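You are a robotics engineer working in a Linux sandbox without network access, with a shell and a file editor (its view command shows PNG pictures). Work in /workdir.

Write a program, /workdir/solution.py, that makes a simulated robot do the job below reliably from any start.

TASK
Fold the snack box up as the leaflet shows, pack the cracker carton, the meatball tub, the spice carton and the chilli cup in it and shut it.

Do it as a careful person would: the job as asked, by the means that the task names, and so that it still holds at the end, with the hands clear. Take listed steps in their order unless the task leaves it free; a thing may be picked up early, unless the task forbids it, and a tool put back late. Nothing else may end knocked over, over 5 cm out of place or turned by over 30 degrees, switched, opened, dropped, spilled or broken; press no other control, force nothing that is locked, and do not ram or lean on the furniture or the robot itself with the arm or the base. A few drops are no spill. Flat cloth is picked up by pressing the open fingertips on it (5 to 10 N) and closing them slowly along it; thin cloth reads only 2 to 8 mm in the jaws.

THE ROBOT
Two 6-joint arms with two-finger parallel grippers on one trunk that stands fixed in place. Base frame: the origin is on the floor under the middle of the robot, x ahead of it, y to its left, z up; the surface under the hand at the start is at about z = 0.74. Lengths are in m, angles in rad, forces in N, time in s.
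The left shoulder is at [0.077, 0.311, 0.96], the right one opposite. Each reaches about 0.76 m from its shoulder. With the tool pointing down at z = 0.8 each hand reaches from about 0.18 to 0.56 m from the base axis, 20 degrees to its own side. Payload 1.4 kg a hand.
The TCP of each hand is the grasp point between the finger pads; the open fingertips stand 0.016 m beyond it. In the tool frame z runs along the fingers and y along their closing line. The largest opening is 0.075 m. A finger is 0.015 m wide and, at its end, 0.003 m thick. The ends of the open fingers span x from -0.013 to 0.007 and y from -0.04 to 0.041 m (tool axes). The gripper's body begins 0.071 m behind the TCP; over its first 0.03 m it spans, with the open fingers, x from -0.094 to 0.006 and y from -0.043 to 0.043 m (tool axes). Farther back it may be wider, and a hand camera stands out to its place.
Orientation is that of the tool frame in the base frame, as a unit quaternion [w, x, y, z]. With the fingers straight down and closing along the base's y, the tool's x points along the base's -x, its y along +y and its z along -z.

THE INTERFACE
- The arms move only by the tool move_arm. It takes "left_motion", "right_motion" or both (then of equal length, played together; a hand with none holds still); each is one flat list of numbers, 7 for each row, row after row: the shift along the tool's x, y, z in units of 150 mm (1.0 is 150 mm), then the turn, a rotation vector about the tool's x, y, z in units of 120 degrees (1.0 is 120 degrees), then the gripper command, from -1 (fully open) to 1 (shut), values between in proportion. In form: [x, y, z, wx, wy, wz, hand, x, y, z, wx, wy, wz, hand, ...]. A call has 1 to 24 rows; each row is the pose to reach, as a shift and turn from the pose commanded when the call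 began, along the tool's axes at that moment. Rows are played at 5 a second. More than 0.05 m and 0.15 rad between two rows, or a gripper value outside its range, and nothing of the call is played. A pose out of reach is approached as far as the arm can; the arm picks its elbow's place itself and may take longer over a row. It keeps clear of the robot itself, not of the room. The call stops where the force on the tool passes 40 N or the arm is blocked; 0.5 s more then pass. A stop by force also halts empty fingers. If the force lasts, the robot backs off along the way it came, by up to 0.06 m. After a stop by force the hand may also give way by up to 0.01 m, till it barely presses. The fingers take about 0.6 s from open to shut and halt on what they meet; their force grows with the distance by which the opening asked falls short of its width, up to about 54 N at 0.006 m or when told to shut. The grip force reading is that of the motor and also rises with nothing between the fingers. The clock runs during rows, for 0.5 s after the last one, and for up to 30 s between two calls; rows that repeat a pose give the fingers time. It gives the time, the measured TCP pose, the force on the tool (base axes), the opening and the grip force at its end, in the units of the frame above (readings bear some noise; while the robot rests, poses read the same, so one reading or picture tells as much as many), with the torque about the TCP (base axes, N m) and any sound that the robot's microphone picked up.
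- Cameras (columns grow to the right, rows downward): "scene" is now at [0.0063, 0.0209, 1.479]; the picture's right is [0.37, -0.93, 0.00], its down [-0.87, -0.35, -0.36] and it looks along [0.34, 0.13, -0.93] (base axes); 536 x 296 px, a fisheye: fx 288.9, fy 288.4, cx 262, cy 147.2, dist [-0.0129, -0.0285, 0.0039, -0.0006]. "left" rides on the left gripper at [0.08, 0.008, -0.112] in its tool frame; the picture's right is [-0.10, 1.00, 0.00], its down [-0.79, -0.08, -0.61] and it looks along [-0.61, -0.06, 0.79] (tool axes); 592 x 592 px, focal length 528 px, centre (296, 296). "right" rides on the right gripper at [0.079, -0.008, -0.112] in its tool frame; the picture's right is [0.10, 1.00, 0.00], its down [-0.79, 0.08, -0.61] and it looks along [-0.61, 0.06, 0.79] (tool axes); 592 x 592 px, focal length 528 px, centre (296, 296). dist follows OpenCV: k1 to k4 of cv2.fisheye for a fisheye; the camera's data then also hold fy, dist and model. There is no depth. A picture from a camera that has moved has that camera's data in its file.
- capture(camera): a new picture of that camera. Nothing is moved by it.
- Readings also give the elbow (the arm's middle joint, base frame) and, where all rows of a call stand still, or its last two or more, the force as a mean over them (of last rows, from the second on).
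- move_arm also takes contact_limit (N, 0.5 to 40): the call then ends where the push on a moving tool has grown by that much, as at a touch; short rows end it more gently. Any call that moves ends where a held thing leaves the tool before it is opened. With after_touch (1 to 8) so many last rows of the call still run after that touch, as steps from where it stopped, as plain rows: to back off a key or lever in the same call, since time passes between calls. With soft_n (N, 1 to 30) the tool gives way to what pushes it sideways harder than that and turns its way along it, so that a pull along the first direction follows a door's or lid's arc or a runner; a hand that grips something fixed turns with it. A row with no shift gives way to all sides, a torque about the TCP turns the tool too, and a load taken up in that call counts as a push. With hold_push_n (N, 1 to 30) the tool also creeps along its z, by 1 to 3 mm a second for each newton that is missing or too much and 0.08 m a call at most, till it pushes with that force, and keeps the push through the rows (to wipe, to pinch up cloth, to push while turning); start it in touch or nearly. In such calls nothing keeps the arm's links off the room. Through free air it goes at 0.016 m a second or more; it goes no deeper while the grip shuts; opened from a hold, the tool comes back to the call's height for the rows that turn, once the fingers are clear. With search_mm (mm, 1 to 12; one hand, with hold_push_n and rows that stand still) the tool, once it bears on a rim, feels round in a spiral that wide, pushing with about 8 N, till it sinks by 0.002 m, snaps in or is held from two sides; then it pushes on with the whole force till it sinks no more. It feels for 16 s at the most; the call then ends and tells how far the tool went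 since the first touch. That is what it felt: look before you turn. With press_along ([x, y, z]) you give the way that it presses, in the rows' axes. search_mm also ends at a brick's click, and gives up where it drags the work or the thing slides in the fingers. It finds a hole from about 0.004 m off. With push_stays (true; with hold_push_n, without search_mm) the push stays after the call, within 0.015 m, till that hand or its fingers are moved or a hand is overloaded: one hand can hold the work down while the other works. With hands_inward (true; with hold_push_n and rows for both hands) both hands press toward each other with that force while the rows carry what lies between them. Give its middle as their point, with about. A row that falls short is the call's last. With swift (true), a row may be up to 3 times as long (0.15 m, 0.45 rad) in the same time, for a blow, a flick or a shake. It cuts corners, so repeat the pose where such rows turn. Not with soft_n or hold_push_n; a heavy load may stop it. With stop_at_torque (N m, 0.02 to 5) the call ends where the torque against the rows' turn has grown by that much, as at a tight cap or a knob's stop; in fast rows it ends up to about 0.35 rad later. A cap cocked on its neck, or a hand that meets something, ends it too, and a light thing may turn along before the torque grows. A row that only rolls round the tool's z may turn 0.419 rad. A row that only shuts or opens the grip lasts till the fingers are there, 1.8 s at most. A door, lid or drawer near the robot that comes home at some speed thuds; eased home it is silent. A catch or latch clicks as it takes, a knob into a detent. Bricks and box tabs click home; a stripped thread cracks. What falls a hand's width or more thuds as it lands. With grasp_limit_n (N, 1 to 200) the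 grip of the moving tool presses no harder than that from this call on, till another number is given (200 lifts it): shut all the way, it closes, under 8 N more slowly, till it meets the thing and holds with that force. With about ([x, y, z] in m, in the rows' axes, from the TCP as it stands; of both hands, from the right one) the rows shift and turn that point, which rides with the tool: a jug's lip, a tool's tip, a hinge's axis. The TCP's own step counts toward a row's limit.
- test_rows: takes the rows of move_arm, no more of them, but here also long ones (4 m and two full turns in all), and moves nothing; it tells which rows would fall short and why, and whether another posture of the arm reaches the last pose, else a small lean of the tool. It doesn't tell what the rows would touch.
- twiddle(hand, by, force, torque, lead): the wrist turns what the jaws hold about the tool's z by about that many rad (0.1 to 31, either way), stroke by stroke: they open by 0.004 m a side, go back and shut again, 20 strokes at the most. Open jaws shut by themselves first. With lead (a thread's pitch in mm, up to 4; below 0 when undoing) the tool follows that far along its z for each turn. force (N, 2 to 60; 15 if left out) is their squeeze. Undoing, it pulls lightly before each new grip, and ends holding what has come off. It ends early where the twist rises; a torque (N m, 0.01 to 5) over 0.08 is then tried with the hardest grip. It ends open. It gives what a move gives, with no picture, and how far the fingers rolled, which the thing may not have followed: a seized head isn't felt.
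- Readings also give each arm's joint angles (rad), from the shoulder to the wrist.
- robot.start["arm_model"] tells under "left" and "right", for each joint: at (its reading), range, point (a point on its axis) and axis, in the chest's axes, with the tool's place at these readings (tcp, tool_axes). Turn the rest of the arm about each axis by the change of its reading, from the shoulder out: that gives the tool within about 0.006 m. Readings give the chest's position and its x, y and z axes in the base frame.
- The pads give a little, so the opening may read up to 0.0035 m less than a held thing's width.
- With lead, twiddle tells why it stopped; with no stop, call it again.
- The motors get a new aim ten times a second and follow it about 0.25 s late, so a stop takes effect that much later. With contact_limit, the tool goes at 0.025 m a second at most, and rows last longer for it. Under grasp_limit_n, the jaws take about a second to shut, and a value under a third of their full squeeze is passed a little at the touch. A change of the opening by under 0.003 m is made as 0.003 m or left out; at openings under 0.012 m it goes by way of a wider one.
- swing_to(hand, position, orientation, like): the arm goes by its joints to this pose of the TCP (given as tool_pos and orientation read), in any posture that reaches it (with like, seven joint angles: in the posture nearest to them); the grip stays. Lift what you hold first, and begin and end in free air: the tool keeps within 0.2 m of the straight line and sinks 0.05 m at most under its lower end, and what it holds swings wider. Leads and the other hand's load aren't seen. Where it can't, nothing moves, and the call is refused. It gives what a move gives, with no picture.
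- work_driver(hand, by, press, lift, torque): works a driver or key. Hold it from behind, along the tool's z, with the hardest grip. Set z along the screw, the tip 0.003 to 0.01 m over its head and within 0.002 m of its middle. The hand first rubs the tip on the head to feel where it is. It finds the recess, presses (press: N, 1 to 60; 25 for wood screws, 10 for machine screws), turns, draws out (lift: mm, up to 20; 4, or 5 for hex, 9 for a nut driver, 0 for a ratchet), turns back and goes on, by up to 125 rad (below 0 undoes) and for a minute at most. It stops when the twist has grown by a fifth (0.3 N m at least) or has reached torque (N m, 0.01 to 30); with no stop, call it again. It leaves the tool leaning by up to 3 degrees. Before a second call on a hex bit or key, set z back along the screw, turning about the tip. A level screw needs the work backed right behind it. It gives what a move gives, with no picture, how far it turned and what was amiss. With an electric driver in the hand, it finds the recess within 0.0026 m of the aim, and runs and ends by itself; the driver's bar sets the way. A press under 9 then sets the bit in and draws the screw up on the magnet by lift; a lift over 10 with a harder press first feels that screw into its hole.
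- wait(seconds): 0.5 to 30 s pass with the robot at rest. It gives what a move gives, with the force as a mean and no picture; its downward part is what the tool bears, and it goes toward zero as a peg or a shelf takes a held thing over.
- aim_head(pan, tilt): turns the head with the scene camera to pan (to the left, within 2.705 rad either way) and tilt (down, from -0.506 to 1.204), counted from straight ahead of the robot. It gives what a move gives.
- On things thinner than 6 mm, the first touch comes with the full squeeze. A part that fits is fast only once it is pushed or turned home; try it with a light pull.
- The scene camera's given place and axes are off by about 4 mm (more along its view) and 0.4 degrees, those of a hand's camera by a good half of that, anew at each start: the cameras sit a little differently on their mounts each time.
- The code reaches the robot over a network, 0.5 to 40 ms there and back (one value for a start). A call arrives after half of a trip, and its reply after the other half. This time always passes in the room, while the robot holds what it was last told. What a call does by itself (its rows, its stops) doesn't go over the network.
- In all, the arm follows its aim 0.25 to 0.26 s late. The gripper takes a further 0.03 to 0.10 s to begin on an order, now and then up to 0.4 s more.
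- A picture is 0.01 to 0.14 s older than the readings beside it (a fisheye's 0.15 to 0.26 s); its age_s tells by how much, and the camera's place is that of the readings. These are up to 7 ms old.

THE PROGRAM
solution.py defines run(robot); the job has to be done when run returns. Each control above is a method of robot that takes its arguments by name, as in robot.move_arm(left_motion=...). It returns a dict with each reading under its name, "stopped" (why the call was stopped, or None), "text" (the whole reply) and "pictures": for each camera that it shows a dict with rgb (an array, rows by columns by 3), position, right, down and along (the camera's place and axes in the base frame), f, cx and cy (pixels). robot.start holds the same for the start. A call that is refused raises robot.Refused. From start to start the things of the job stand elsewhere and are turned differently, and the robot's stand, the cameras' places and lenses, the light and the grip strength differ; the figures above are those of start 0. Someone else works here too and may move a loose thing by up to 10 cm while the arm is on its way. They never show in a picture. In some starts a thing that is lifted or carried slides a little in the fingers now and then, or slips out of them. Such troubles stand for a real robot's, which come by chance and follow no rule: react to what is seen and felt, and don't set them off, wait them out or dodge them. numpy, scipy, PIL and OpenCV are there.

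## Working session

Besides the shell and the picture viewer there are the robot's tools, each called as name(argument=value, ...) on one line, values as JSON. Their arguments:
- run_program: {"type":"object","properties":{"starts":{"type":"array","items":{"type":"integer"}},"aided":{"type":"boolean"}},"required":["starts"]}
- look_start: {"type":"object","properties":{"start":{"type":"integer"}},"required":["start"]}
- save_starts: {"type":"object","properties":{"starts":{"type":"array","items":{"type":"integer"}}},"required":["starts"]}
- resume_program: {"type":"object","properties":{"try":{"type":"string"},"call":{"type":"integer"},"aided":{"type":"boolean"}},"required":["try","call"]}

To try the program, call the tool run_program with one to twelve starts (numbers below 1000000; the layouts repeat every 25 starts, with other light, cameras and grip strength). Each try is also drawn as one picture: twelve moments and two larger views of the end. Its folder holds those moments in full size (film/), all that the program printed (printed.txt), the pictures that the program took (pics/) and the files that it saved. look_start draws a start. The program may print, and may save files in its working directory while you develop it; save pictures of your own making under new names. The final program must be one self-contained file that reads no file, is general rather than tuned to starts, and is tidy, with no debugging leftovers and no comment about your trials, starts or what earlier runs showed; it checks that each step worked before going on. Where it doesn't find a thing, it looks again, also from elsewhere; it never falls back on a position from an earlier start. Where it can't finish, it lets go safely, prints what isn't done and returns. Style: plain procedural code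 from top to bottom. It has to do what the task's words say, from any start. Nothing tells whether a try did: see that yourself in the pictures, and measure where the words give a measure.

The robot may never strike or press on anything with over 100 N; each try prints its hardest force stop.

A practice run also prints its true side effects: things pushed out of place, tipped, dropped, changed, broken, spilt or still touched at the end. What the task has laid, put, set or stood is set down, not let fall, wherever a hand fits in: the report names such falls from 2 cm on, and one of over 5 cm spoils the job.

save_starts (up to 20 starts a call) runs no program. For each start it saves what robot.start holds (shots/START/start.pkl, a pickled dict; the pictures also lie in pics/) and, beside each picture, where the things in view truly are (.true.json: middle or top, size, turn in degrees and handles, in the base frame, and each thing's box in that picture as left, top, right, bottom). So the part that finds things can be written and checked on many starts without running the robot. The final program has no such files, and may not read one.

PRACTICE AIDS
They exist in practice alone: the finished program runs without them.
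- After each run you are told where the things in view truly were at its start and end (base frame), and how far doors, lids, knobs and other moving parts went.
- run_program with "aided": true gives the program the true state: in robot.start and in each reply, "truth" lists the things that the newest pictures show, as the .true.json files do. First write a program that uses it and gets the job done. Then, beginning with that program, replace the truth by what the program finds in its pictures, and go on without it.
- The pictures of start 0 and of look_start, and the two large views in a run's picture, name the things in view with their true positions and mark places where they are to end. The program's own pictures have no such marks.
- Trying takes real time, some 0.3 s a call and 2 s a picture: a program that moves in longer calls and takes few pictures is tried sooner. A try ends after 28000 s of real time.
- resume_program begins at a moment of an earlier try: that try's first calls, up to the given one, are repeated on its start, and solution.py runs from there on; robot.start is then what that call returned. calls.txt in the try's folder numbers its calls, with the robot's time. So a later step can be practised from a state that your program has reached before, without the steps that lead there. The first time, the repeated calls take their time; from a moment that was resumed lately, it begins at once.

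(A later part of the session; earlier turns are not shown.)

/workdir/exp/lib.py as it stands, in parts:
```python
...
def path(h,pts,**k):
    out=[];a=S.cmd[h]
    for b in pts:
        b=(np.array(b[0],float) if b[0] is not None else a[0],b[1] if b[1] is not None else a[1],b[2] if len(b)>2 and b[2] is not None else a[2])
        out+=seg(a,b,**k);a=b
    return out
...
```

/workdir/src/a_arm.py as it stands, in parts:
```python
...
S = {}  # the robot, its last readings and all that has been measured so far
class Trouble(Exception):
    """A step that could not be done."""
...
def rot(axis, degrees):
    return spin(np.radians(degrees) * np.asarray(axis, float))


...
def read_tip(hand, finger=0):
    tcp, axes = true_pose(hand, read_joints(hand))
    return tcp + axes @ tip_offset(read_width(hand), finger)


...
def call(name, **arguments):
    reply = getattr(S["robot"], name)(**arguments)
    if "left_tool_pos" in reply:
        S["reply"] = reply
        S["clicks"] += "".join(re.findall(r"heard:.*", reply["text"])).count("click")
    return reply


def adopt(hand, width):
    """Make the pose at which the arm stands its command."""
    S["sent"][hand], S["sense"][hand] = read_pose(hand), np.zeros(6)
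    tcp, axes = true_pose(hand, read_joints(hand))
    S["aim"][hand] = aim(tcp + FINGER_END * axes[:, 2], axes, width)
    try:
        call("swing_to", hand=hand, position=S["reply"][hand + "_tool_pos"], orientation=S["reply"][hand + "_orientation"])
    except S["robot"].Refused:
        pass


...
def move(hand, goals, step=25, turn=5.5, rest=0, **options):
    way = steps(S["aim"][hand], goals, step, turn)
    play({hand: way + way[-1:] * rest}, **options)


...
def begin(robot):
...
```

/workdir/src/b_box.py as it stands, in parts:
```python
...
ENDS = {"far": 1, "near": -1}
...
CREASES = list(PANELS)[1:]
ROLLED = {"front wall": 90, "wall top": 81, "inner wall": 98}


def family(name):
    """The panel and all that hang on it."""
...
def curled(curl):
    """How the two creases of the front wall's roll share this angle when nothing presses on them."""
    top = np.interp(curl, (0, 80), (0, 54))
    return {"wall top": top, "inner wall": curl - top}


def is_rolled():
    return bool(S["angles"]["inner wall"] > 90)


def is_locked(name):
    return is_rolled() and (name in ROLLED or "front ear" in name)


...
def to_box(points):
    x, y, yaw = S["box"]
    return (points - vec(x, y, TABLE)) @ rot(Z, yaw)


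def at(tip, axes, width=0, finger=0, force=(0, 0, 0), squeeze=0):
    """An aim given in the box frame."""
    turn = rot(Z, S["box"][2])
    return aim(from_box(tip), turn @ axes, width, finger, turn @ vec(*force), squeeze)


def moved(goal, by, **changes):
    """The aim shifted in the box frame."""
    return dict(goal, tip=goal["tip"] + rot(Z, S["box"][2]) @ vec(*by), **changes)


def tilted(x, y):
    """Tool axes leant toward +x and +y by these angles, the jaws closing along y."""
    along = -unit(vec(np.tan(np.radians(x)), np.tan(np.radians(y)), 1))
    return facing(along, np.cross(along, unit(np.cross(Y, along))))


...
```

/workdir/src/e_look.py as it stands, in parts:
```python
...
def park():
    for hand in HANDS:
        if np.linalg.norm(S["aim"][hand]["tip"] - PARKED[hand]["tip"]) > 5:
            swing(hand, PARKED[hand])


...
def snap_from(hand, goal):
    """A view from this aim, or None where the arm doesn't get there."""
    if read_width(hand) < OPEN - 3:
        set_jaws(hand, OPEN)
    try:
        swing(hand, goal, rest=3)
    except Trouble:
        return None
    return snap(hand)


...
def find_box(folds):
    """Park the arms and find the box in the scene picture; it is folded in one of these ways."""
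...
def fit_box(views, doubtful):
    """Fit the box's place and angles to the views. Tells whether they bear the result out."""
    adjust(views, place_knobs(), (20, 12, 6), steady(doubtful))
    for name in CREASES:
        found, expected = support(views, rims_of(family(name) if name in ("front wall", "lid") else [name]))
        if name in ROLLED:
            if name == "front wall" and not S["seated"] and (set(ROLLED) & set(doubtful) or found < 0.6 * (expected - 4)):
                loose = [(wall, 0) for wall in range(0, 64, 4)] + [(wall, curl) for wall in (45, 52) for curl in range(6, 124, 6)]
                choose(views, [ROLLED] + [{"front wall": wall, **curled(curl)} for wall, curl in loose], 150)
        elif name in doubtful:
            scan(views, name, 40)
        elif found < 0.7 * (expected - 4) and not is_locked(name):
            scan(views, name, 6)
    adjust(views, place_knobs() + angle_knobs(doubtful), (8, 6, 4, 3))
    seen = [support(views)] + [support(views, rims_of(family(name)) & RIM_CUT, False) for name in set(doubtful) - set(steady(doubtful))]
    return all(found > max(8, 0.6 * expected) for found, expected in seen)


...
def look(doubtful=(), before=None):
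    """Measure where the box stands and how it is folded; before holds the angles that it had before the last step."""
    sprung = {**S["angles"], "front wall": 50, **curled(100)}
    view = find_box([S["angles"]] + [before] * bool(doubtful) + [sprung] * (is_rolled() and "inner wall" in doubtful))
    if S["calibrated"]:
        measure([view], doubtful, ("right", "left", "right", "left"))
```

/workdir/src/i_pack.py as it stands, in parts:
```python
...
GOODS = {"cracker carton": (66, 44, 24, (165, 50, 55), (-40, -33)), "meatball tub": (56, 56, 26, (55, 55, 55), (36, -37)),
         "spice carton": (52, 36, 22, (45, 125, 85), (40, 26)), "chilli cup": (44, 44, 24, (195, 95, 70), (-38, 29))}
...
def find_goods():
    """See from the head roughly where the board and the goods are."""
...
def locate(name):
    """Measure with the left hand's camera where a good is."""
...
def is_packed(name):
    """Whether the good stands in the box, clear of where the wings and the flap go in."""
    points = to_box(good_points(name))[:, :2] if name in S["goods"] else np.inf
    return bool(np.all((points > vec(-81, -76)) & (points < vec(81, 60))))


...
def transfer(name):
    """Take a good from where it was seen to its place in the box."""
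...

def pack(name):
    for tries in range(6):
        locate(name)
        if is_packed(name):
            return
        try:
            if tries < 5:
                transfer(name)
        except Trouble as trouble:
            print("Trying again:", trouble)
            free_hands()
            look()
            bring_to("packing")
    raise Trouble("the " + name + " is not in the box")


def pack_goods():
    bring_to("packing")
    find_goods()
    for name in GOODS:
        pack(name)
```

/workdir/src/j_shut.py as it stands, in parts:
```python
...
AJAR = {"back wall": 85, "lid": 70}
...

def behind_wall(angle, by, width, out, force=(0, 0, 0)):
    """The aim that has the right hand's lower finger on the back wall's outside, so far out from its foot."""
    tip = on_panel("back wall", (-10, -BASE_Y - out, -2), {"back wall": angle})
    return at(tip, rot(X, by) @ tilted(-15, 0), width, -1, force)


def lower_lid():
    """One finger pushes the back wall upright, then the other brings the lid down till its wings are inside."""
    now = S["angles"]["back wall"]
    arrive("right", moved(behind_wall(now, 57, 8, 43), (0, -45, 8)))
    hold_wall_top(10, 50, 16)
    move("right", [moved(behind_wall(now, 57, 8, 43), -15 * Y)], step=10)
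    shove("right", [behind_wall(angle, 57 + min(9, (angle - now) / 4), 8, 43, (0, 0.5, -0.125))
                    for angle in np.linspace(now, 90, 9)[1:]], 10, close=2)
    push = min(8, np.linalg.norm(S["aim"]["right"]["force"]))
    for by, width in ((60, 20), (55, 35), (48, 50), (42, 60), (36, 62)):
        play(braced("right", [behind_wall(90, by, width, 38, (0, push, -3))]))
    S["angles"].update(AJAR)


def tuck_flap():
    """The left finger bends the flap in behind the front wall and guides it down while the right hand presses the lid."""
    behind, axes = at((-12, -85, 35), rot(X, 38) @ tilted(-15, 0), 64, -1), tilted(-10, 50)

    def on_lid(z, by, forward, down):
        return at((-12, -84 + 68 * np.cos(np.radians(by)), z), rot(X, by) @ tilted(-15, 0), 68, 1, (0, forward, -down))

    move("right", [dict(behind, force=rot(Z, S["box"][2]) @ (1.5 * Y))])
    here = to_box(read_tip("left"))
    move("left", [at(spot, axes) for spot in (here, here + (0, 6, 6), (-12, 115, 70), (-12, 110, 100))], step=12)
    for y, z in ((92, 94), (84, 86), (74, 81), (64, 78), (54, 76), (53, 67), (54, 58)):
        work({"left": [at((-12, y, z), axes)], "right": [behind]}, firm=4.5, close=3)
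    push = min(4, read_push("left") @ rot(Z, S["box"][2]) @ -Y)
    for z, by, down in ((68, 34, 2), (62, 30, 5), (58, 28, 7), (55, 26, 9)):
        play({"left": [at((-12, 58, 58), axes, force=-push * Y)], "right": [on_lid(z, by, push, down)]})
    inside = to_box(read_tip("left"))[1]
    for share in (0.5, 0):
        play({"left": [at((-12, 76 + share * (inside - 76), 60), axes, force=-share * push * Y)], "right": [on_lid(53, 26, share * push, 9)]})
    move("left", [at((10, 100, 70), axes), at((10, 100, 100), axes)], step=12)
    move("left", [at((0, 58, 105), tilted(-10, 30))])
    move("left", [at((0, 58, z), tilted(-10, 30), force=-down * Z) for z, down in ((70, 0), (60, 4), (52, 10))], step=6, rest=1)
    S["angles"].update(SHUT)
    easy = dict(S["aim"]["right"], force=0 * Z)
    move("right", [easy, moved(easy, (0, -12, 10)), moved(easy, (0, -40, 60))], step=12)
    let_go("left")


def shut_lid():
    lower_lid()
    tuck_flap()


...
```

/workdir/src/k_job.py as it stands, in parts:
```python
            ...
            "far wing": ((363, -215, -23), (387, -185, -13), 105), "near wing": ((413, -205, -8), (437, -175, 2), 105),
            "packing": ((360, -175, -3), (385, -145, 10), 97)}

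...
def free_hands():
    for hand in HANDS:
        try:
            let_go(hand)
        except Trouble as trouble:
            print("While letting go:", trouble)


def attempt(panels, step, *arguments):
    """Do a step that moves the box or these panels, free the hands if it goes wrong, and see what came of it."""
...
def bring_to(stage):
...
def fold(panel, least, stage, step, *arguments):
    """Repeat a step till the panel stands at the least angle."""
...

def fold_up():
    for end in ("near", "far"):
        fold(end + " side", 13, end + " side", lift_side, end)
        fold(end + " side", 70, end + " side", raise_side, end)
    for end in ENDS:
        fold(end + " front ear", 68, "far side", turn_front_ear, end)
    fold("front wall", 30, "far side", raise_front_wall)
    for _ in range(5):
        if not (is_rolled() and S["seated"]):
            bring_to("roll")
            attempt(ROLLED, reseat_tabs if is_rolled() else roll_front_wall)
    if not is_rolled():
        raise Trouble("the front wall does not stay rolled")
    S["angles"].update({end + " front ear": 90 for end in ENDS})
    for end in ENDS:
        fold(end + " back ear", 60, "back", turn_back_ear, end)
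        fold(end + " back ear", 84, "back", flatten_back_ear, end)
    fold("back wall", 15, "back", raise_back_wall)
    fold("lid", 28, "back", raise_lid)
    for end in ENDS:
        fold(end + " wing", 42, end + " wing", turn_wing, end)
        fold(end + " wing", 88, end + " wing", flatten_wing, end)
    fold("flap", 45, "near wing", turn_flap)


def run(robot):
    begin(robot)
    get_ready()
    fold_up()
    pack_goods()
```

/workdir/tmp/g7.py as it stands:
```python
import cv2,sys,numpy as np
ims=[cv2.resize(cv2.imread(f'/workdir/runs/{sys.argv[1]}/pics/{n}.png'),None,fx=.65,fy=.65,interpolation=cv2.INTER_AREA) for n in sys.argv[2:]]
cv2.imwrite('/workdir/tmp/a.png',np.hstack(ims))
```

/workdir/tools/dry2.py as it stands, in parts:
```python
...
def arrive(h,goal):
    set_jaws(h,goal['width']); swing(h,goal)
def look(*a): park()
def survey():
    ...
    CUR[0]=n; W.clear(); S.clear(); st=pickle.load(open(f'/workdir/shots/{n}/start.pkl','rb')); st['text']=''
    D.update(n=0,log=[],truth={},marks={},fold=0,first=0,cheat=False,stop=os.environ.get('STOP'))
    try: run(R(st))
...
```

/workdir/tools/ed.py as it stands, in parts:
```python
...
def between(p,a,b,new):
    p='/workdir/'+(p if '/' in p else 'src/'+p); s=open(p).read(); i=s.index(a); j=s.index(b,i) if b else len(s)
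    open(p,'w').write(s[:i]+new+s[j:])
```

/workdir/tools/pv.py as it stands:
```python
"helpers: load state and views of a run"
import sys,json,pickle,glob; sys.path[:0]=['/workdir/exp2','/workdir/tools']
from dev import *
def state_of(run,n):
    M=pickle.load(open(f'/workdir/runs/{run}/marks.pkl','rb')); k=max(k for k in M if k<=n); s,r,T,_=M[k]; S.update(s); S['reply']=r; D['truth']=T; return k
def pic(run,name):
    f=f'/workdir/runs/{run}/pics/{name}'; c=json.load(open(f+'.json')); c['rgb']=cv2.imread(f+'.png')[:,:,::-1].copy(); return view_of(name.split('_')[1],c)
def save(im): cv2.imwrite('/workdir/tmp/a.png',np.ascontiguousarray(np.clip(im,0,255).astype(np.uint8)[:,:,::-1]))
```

```bash
cd /workdir; cat runs/101_start4/log.txt | cut -c1-200; python3 tools/lv.py 101 4 835 930 BW,L,LF,Wf,Wn | cut -c1-175
```

```text
# 835 shut_lid   fit not borne out 3 (457, 535) [('BW', (223, 259)), ('L', (183, 206)), ('LF', (4, 8))]
  fit not borne out 5 (809, 974) [('BW', (429, 501)), ('L', (393, 449)), ('LF', (8, 14))]
  fit not borne out 7 (1187, 1462) [('BW', (645, 766)), ('L', (545, 637)), ('LF', (21, 36))]
917 t=1923 Sf=92 Sn=90 Eff=90 Efn=90 FW=90 WT=82 IW=98 Ebf=90 Ebn=90 BW=88 L=95 Wf=90 Wn=88 LF=85 box 377 -159 y3 z0 t0 | off [ 1.7 -1.8  0.2] {'Sf': 3, 'Ebn': -5, 'Ebf': -4, 'L': -4, 'LF': 19, 'Wn': 
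END 917 t=1923 real 202s Sf=92 Sn=90 Eff=90 Efn=90 FW=90 WT=82 IW=98 Ebf=90 Ebn=90 BW=88 L=95 Wf=90 Wn=88 LF=85 box 377 -159 y3 z0 t0
836 62>set_jaws: |r -203 -423 238 (-2 4 -2) F 0.3 -0.2 0.9 w48.8 g0 | BW=25 L=40 LF=55 Wf=91 Wn=88 b 380 -164 2
837 62>swing:109 |r -11 -164 27 (-1 1 -0) F -0.5 -0.9 0.8 w9.2 g0 | BW=25 L=40 LF=55 Wf=91 Wn=88 b 380 -164 2
839 62>set_jaws: |l -52 85 131 (1 1 -1) F -0.3 0.0 0.6 w60.0 g0 | BW=25 L=40 LF=55 Wf=91 Wn=88 b 380 -164 2
840 62>swing:109 |l 9 78 96 (-1 1 -1) F -0.0 0.4 0.2 w0.0 g0 | BW=25 L=40 LF=55 Wf=91 Wn=88 b 380 -164 2
842 62>press:26 |l 9 78 67 (-1 1 -1) F -0.1 0.1 0.3 w0.0 g0 | BW=25 L=40 LF=55 Wf=91 Wn=88 b 380 -164 2
843 62>press:27 |l 7 78 52 (-3 1 2) F 0.4 -0.9 -11.6 w0.0 g0 | BW=25 L=40 LF=55 Wf=91 Wn=88 b 380 -164 2
844 62>press:28 |l 5 77 53 (-1 -1 1) F 0.1 0.2 -11.2 w0.0 g0 | BW=25 L=40 LF=55 Wf=91 Wn=88 b 380 -164 2
845 62>lower_lid |r -12 -137 13 (-2 1 -3) F 0.0 -0.5 0.4 w9.2 g0 | BW=25 L=40 LF=55 Wf=91 Wn=88 b 380 -164 2
846 62>shove:346 |l 6 78 52 (-1 0 0) F 0.3 -0.6 -11.4 w0.0 g0 |r -12 -127 20 (-2 -8 -2) F 1.5 4.5 -2.4 w9.2 g0 | BW=35 L=39 LF=55 Wf=91 Wn=88 b 380 -164 2
847 62>shove:346 |l 6 77 53 (-1 -1 0) F 0.0 -0.2 -11.6 w0.0 g0 |r -12 -126 20 (-2 -6 -2) F 0.8 5.0 -2.2 w9.2 g0 | BW=37 L=39 LF=55 Wf=91 Wn=88 b 380 -164 2
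848 62>shove:346 |l 5 77 53 (-1 -0 0) F 0.3 -1.3 -11.7 w0.0 g0 |r -12 -122 25 (-2 -2 3) F 1.2 5.4 -3.3 w9.2 g0 | BW=44 L=39 LF=55 Wf=91 Wn=88 b 380 -164 2
849 62>shove:346 |l 6 77 52 (-1 -0 0) F 0.1 -1.1 -12.1 w0.0 g0 |r -12 -122 25 (-2 -2 3) F 1.3 5.9 -3.4 w9.2 g0 | BW=45 L=39 LF=55 Wf=91 Wn=88 b 380 -164 2
850 62>shove:346 |l 6 77 53 (-1 -1 1) F 0.2 -1.5 -12.3 w0.0 g0 |r -12 -112 33 (-2 4 6) F 1.0 3.9 -2.7 w9.2 g0 | BW=60 L=39 LF=55 Wf=91 Wn=88 b 380 -164 2
851 62>shove:346 |l 6 77 53 (-1 -1 0) F 0.2 -1.3 -12.0 w0.0 g0 |r -12 -110 34 (-2 3 2) F -0.1 2.6 -1.0 w9.2 g0 | BW=63 L=39 LF=55 Wf=91 Wn=88 b 380 -164 2
852 62>shove:346 |l 5 77 53 (-1 -1 1) F 0.2 -1.1 -12.0 w0.0 g0 |r -12 -106 35 (-2 1 -0) F 0.4 2.7 -0.8 w9.2 g0 | BW=66 L=39 LF=55 Wf=91 Wn=88 b 380 -164 2
853 62>shove:346 |l 5 77 52 (-1 -0 0) F 0.2 -0.9 -11.8 w0.0 g0 |r -13 -101 38 (-3 2 -1) F -0.4 1.7 -0.5 w9.2 g0 | BW=74 L=39 LF=55 Wf=91 Wn=88 b 380 -164 2
854 62>shove:346 |l 6 78 53 (-1 -0 1) F 0.3 -1.4 -12.0 w0.0 g0 |r -13 -95 40 (-3 2 -2) F -0.6 0.8 0.4 w9.2 g0 | BW=81 L=39 LF=55 Wf=91 Wn=88 b 380 -164 2
855 62>shove:346 |l 6 77 53 (-1 -1 1) F 0.3 -0.9 -11.8 w0.0 g0 |r -11 -91 42 (-1 0 -1) F -0.5 1.5 -0.2 w9.2 g0 | BW=85 L=40 LF=55 Wf=91 Wn=88 b 380 -164 2
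856 62>shove:346 |l 6 77 53 (-1 -1 1) F 0.1 -0.4 -11.8 w0.0 g0 |r -11 -85 44 (-1 -0 -1) F 0.1 2.1 -0.8 w9.2 g0 | BW=90 L=42 LF=55 Wf=91 Wn=88 b 380 -164 2
857 62>lower_lid |l 6 77 53 (-1 -0 1) F 0.3 -0.8 -11.8 w0.0 g0 |r -11 -87 37 (-1 -2 -2) F -0.4 2.3 -2.9 w20.3 g1 | BW=90 L=55 LF=55 Wf=91 Wn=88 b 380 -164 2
858 62>lower_lid |l 6 77 53 (-1 -1 1) F 0.1 -0.4 -11.7 w0.0 g0 |r -12 -86 33 (-2 -1 -6) F -0.6 0.8 -1.0 w35.2 g0 | BW=90 L=60 LF=55 Wf=91 Wn=88 b 380 -164 2
859 62>lower_lid |l 6 78 53 (-1 -0 0) F 0.2 -0.8 -11.8 w0.0 g0 |r -14 -84 34 (-4 1 -5) F -0.9 -0.2 -0.2 w50.3 g0 | BW=90 L=59 LF=55 Wf=91 Wn=88 b 380 -164 2
860 62>lower_lid |l 6 77 53 (-1 -0 1) F 0.2 -0.9 -11.8 w0.0 g0 |r -15 -83 34 (-5 2 -5) F -0.5 0.0 -0.1 w60.1 g0 | BW=90 L=63 LF=55 Wf=91 Wn=88 b 380 -164 2
861 62>lower_lid |l 6 77 53 (-1 -0 1) F 0.2 -0.7 -11.7 w0.0 g0 |r -16 -84 36 (-6 1 -4) F -0.3 0.7 -0.7 w63.1 g0 | BW=90 L=67 LF=55 Wf=91 Wn=88 b 380 -164 2
862 62>tuck_flap |r -14 -82 36 (-2 3 1) F 0.7 1.5 -0.9 w63.3 g0 | BW=90 L=65 LF=55 Wf=91 Wn=88 b 380 -164 2
863 62>tuck_flap |l -13 111 99 (-1 1 -1) F 0.2 -0.7 -0.3 w0.0 g0 | BW=90 L=65 LF=55 Wf=91 Wn=88 b 380 -162 2
864 62>work:324 |l -13 93 94 (-1 1 -0) F -0.2 -0.1 -0.1 w0.0 g0 |r -12 -82 36 (0 3 1) F 0.3 0.5 -0.4 w63.1 g0 | BW=89 L=67 LF=58 Wf=91 Wn=88 b 381 -162 2
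865 62>work:324 |l -14 93 92 (-2 1 -2) F -0.0 0.0 -0.2 w0.0 g0 |r -12 -82 35 (0 3 0) F 0.1 -0.1 0.3 w63.1 g0 | BW=89 L=68 LF=58 Wf=91 Wn=88 b 380 -162 2
866 62>work:324 |l -14 88 83 (-2 4 -3) F 0.0 -0.6 0.0 w0.0 g0 |r -12 -84 35 (-0 1 -0) F -0.2 -0.4 1.1 w63.1 g1 | BW=86 L=72 LF=66 Wf=91 Wn=88 b 380 -162 2
867 62>work:324 |l -14 85 85 (-2 1 -1) F 0.3 -1.0 -0.2 w0.0 g0 |r -12 -84 36 (-0 1 1) F -0.0 -0.2 1.0 w63.3 g0 | BW=85 L=72 LF=67 Wf=91 Wn=88 b 381 -162 2
868 62>work:324 |l -13 77 78 (-1 3 -3) F 0.2 -1.2 -0.2 w0.0 g0 |r -11 -85 35 (1 0 0) F 0.0 -0.1 0.9 w63.3 g0 | BW=85 L=73 LF=82 Wf=91 Wn=88 b 381 -162 2
869 62>work:324 |l -14 76 79 (-2 2 -2) F 0.4 -1.8 -0.3 w0.0 g0 |r -11 -85 35 (1 0 0) F -0.0 -0.0 0.8 w63.3 g0 | BW=85 L=72 LF=83 Wf=91 Wn=88 b 381 -162 2
870 62>work:324 |l -13 75 79 (-1 1 -2) F 0.3 -1.8 0.2 w0.0 g0 |r -11 -84 35 (1 1 0) F -0.2 -0.2 1.2 w63.3 g0 | BW=85 L=72 LF=85 Wf=91 Wn=88 b 381 -162 2
871 62>work:324 |l -10 65 80 (2 1 2) F 0.3 -3.0 -1.0 w0.0 g0 |r -12 -85 35 (0 0 0) F -0.2 -0.2 1.0 w63.3 g0 | BW=85 L=72 LF=100 Wf=91 Wn=88 b 381 -162 2
872 62>work:324 |l -12 58 71 (-0 4 -5) F -0.2 -2.5 -0.2 w0.0 g0 |r -12 -86 36 (0 -1 1) F -0.2 0.1 0.7 w63.3 g0 | BW=85 L=72 LF=112 Wf=91 Wn=88 b 381 -164 2
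873 62>work:324 |l -12 56 73 (-0 2 -3) F -0.4 -2.6 0.1 w0.0 g0 |r -12 -86 36 (0 -1 1) F -0.0 0.7 -0.1 w63.3 g1 | BW=85 L=72 LF=113 Wf=91 Wn=88 b 381 -164 2
874 62>work:324 |l -12 55 74 (-0 1 -2) F -0.5 -2.3 0.3 w0.0 g0 |r -12 -86 36 (0 -1 1) F 0.3 1.2 -1.0 w63.3 g0 | BW=85 L=72 LF=114 Wf=91 Wn=88 b 381 -164 2
875 62>work:324 |l -13 51 71 (-1 -2 4) F -0.3 -2.6 -0.6 w0.0 g0 |r -12 -86 35 (0 -1 0) F 0.4 1.6 -1.6 w63.3 g0 | BW=85 L=72 LF=121 Wf=91 Wn=88 b 381 -164 2
876 62>work:324 |l -13 52 68 (-1 -1 1) F -0.1 -2.5 -1.0 w0.0 g0 |r -11 -86 35 (1 -1 0) F 0.5 1.8 -2.0 w63.3 g0 | BW=85 L=73 LF=121 Wf=91 Wn=88 b 381 -164 2
877 62>work:324 |l -13 54 56 (-1 0 -2) F -0.1 -2.0 -0.5 w0.0 g0 |r -11 -85 35 (1 -0 0) F 0.2 1.7 -1.6 w63.3 g1 | BW=86 L=78 LF=120 Wf=91 Wn=88 b 381 -164 2
878 62>tuck_flap |l -12 59 54 (-0 1 -4) F -0.3 -0.7 1.0 w0.0 g0 |r -12 -29 68 (0 -1 0) F 0.1 2.7 -2.8 w68.4 g0 | BW=88 L=77 LF=114 Wf=91 Wn=88 b 381 -166 2
879 62>tuck_flap |l -13 60 53 (-1 2 -5) F -0.1 -1.7 0.8 w0.0 g0 |r -12 -26 64 (0 -1 2) F 0.5 3.1 -6.5 w68.4 g0 | BW=90 L=78 LF=117 Wf=91 Wn=88 b 381 -166 2
880 62>tuck_flap |l -13 60 52 (-1 2 -6) F -0.2 -1.3 1.0 w0.0 g0 |r -12 -25 60 (-0 -1 2) F 0.9 3.8 -9.8 w68.4 g0 | BW=90 L=81 LF=123 Wf=91 Wn=88 b 381 -166 2
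881 62>tuck_flap |l -13 60 52 (-1 2 -6) F -0.2 -1.4 0.9 w0.0 g0 |r -12 -25 59 (-0 -2 4) F 1.7 5.2 -13.4 w68.5 g0 | BW=90 L=81 LF=124 Wf=91 Wn=88 b 381 -166 2
882 62>tuck_flap |l -13 68 53 (-1 -0 -7) F -0.8 2.0 3.2 w0.0 g0 |r -13 -22 57 (-1 1 4) F 0.9 2.1 -11.1 w68.7 g2 | BW=90 L=83 LF=124 Wf=91 Wn=88 b 380 -161 3
883 62>tuck_flap |l -13 76 55 (-1 -0 -5) F -0.7 2.6 2.2 w0.0 g0 |r -14 -22 56 (-2 1 3) F 0.7 0.8 -10.7 w68.8 g2 | BW=87 L=87 LF=106 Wf=91 Wn=88 b 380 -158 3
884 62>tuck_flap |l 8 100 98 (-2 0 -2) F -0.0 0.8 0.3 w0.0 g0 | BW=88 L=95 LF=85 Wf=90 Wn=88 b 377 -159 3
885 62>tuck_flap |l -2 60 103 (-2 2 -2) F -0.2 0.5 0.9 w0.0 g0 | BW=88 L=95 LF=85 Wf=90 Wn=88 b 377 -159 3
886 62>tuck_flap |l -10 69 45 (-10 11 -7) F 0.7 -1.6 -10.4 w0.0 g0 | BW=88 L=95 LF=85 Wf=90 Wn=88 b 377 -159 3
887 62>tuck_flap |r -12 -61 113 (0 2 0) F 0.0 -0.4 0.3 w68.3 g0 | BW=88 L=95 LF=85 Wf=90 Wn=88 b 377 -159 3
888 62>let_go:63 |l -8 68 49 (1 -1 4) F 0.3 -0.5 -1.4 w0.0 g0 | BW=88 L=95 LF=85 Wf=90 Wn=88 b 377 -159 3
889 62>let_go:67 |l -16 81 90 (-2 -0 -2) F 0.0 0.7 0.9 w0.0 g0 | BW=88 L=95 LF=85 Wf=90 Wn=88 b 377 -159 3
```

```bash
cd /workdir; ls runs/101_start4/film runs/101_start4/pics | tr '\n' ' '; python3 tmp/g7.py 101_start4 $(ls runs/101_start4/pics | grep png | grep -v scene | tail -8 | sed 's/.png//' | sed -n '1p;3p;7p')
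```

```text
runs/101_start4/film: 00_1658s.png 01_1658s.png 02_1748s.png 03_1748s.png 04_1748s.png 05_1826s.png 06_1826s.png 07_1922s.png 08_1922s.png 09_1922s.png 10_1923s.png 11_1923s.png  runs/101_start4/pics: 906_left.json 906_left.png 909_right.json 909_right.png 912_left.json 912_left.png 963_scene.json 963_scene.png 966_right.json 966_right.png 969_right.json 969_right.png 973_left.json 973_left.png 975_left.json 975_left.png 979_right.json 979_right.png 981_right.json 981_right.png 985_left.json 985_left.png 989_left.json 989_left.png 
```

View /workdir/tmp/a.png

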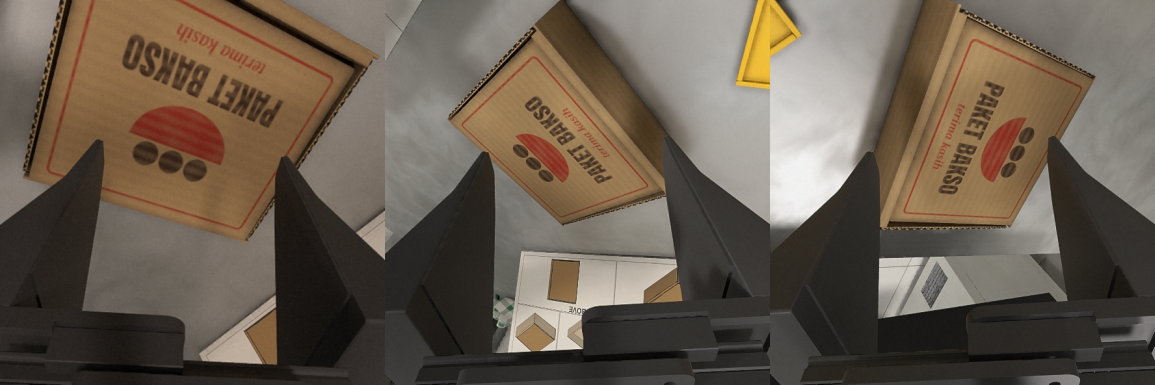

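```bash
cd /workdir; cat > tmp/e1.py <<'E'
import sys; sys.path.insert(0,'/workdir/tools'); from ed import *
between('j_shut.py','AJAR =','def behind_wall','')
sub('b_box.py',('''"inner wall": 98}
''','''"inner wall": 98}
GAPING = {"back wall": 25, "lid": 40, "flap": 55}
SHUT = {"back wall": 88, "lid": 94, "flap": 85}
'''),('''def is_locked(name):''','''def is_shut():
    return S["angles"]["back wall"] > 80 and S["angles"]["back wall"] + S["angles"]["lid"] > 174


def is_locked(name):'''))
sub('j_shut.py',('''    S["angles"].update(AJAR)
''','''    move("right", [at((-12, -85, 35), rot(X, 38) @ tilted(-15, 0), 64, -1, 1.5 * Y)])
    here = to_box(read_tip("left"))
    move("left", [at(spot, tilted(-10, 50)) for spot in (here, here + (0, 6, 6), (-12, 115, 70), (-12, 110, 100))], step=12)
'''),('''    move("right", [dict(behind, force=rot(Z, S["box"][2]) @ (1.5 * Y))])
    here = to_box(read_tip("left"))
    move("left", [at(spot, axes) for spot in (here, here + (0, 6, 6), (-12, 115, 70), (-12, 110, 100))], step=12)
''','''    if S["angles"]["back wall"] < 65:
        lower_lid()
    else:
        arrive("right", moved(behind, (0, -25, 25)))
        arrive("left", at((-12, 120, 110), axes))
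        move("right", [behind], step=8)
    S["angles"].update({"back wall": 86, "lid": 72})
'''),('def tuck_flap():','def shut_lid():'))
between('j_shut.py','def shut_lid():\n    lower_lid()',None,'')
s=open('/workdir/src/j_shut.py').read().rstrip('\n')+'\n'; open('/workdir/src/j_shut.py','w').write(s)
sub('e_look.py',('''    return all(found > max(8, 0.6 * expected) for found, expected in seen)''','''    return all(found > max(8, 0.6 * expected) for found, expected in seen[:1 if is_shut() else None])'''),
('''    sprung = {**S["angles"], "front wall": 50, **curled(100)}
    view = find_box([S["angles"]] + [before] * bool(doubtful) + [sprung] * (is_rolled() and "inner wall" in doubtful))
''','''    folds = [S["angles"]] + [before] * bool(doubtful)
    if is_rolled() and "inner wall" in doubtful:
        folds.append({**S["angles"], "front wall": 50, **curled(100)})
    if S["angles"]["back wall"] > 65 and "lid" in doubtful:
        folds += [{**S["angles"], **GAPING}, {**S["angles"], **GAPING, "back wall": 85, "lid": 70}]
    view = find_box(folds)
'''))
sub('k_job.py',('''(385, -145, 10), 97)}''','''(385, -145, 10), 97), "shutting": ((345, -205, -8), (415, -130, 14), 85)}'''),
('''    for end in ENDS:
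        fold(end + " wing", 42, end + " wing", turn_wing, end)
        fold(end + " wing", 88, end + " wing", flatten_wing, end)
''','''    fold_wings(87)
'''),('''def fold_up():''','''def fold_wings(least):
    for end in ENDS:
        fold(end + " wing", 42, end + " wing", turn_wing, end)
        fold(end + " wing", least, end + " wing", flatten_wing, end)


def fold_up():'''))
between('k_job.py','def run(robot):',None,'''def pack(name):
    for tries in range(6):
        locate(name)
        if is_packed(name):
            return
        try:
            if tries < 5:
                transfer(name)
        except Trouble as trouble:
            print("Trying again:", trouble)
            free_hands()
            look()
            bring_to("packing")
    raise Trouble("the " + name + " is not in the box")


def pack_goods():
    """Pack the goods one by one, then see that they all still stand as they should."""
    bring_to("packing")
    find_goods()
    for name in [*GOODS, *GOODS]:
        pack(name)


def shut_box():
    for tries in range(5):
        if tries and S["angles"]["back wall"] < 65:
            fold_wings(89)
        bring_to("shutting")
        attempt(SHUT, shut_lid)
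        if is_shut():
            return
    raise Trouble("the lid does not stay shut")


def run(robot):
    to_do = {"finding the box": get_ready, "folding it up": fold_up, "packing the goods": pack_goods, "shutting it": shut_box}
    try:
        begin(robot)
        for stage in list(to_do):
            to_do[stage]()
            del to_do[stage]
        print("The box is folded, packed and shut.")
        park()
    except Trouble as trouble:
        free_hands()
        print("Stopped because", trouble, "- not done:", ", ".join(to_do) or "parking the arms")
''')
between('i_pack.py','def pack(name):',None,'')
s=open('/workdir/src/i_pack.py').read().rstrip('\n')+'\n'; open('/workdir/src/i_pack.py','w').write(s)
sub('a_arm.py',('''    reply = getattr(S["robot"], name)(**arguments)
''','''    try:
        reply = getattr(S["robot"], name)(**arguments)
    except S["robot"].Refused as refusal:
        raise Trouble(name + " was refused: " + str(refusal)) from refusal
'''),('''    except S["robot"].Refused:
        pass''','''    except Trouble:
        pass'''))
E
python3 tmp/e1.py
cat > tools/build.sh <<'E'
#!/bin/bash
cat /workdir/src/*.py > /workdir/${1:-solution.py}; python3 -m pyflakes /workdir/${1:-solution.py} 2>/dev/null; python3 -m py_compile /workdir/${1:-solution.py}; wc -l /workdir/${1:-solution.py}
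E
chmod +x tools/build.sh; tools/build.sh tmp/full.py
sed -i 's/^def look(\*a): park()/def look(*a): park()\ng.update(pack_goods=lambda:bring_to("packing"),shut_box=lambda:None)/' tools/dry2.py; sed -i 's/cheat=False,stop=/cheat=False,tries={},most=9,stop=/' tools/dry2.py
timeout 550 python3 tools/dry2.py "[5,8,10,15,23]" 2>&1 | grep -v '^#' | cut -c1-200 | tail -30
```

```text
1939 /workdir/tmp/full.py
The box is folded, packed and shut.
The box is folded, packed and shut.
The box is folded, packed and shut.
The box is folded, packed and shut.
The box is folded, packed and shut.
slide:92 | card to things | 5:7
slide:92>work:327 | left limit j6 | 5:1 15:0
slide:92>work:327 | right limit j6 | 5:0
slide:94>let_go:63 | left limit j6 | 5:0 15:0
slide:94>let_go:67 | left limit j6 | 5:0 15:0
slide:94>let_go:63 | right limit j6 | 5:0
slide:94>let_go:67 | right limit j6 | 5:0
park:13>swing:109 | left limit j6 | 5:0
park:13>swing:109 | right limit j6 | 5:0
lift_side:34 | right limit j4 | 5:1 8:1 10:1 23:2
lift_side:36 | right limit j4 | 5:1 8:1 10:1 15:2 23:1
lift_side:37 | right limit j4 | 5:1 8:1 10:1 15:1 23:0
raise_side:67 | right limit j4 | 5:1 8:1 10:1
raise_back_wall:226>take:104>swing:109 | right limit j6 | 5:1 8:1 10:1 15:1 23:1
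turn_front_ear:127>crease:85>take:106><lambda>:127>press:27 | left things | 8:5 15:1 23:1
turn_front_ear:127>crease:85>take:106><lambda>:127>press:28 | left things | 8:5 15:1 23:1
turn_front_ear:127>crease:90>let_go:63 | left things | 8:5 15:1 23:1
```

```bash
cd /workdir; cat > solution.py <<'E'
import sys; sys.path.insert(0,'/workdir/exp2'); import dev
def run(robot): dev.go(robot,most=9)
E
```

```text
(no output)
```

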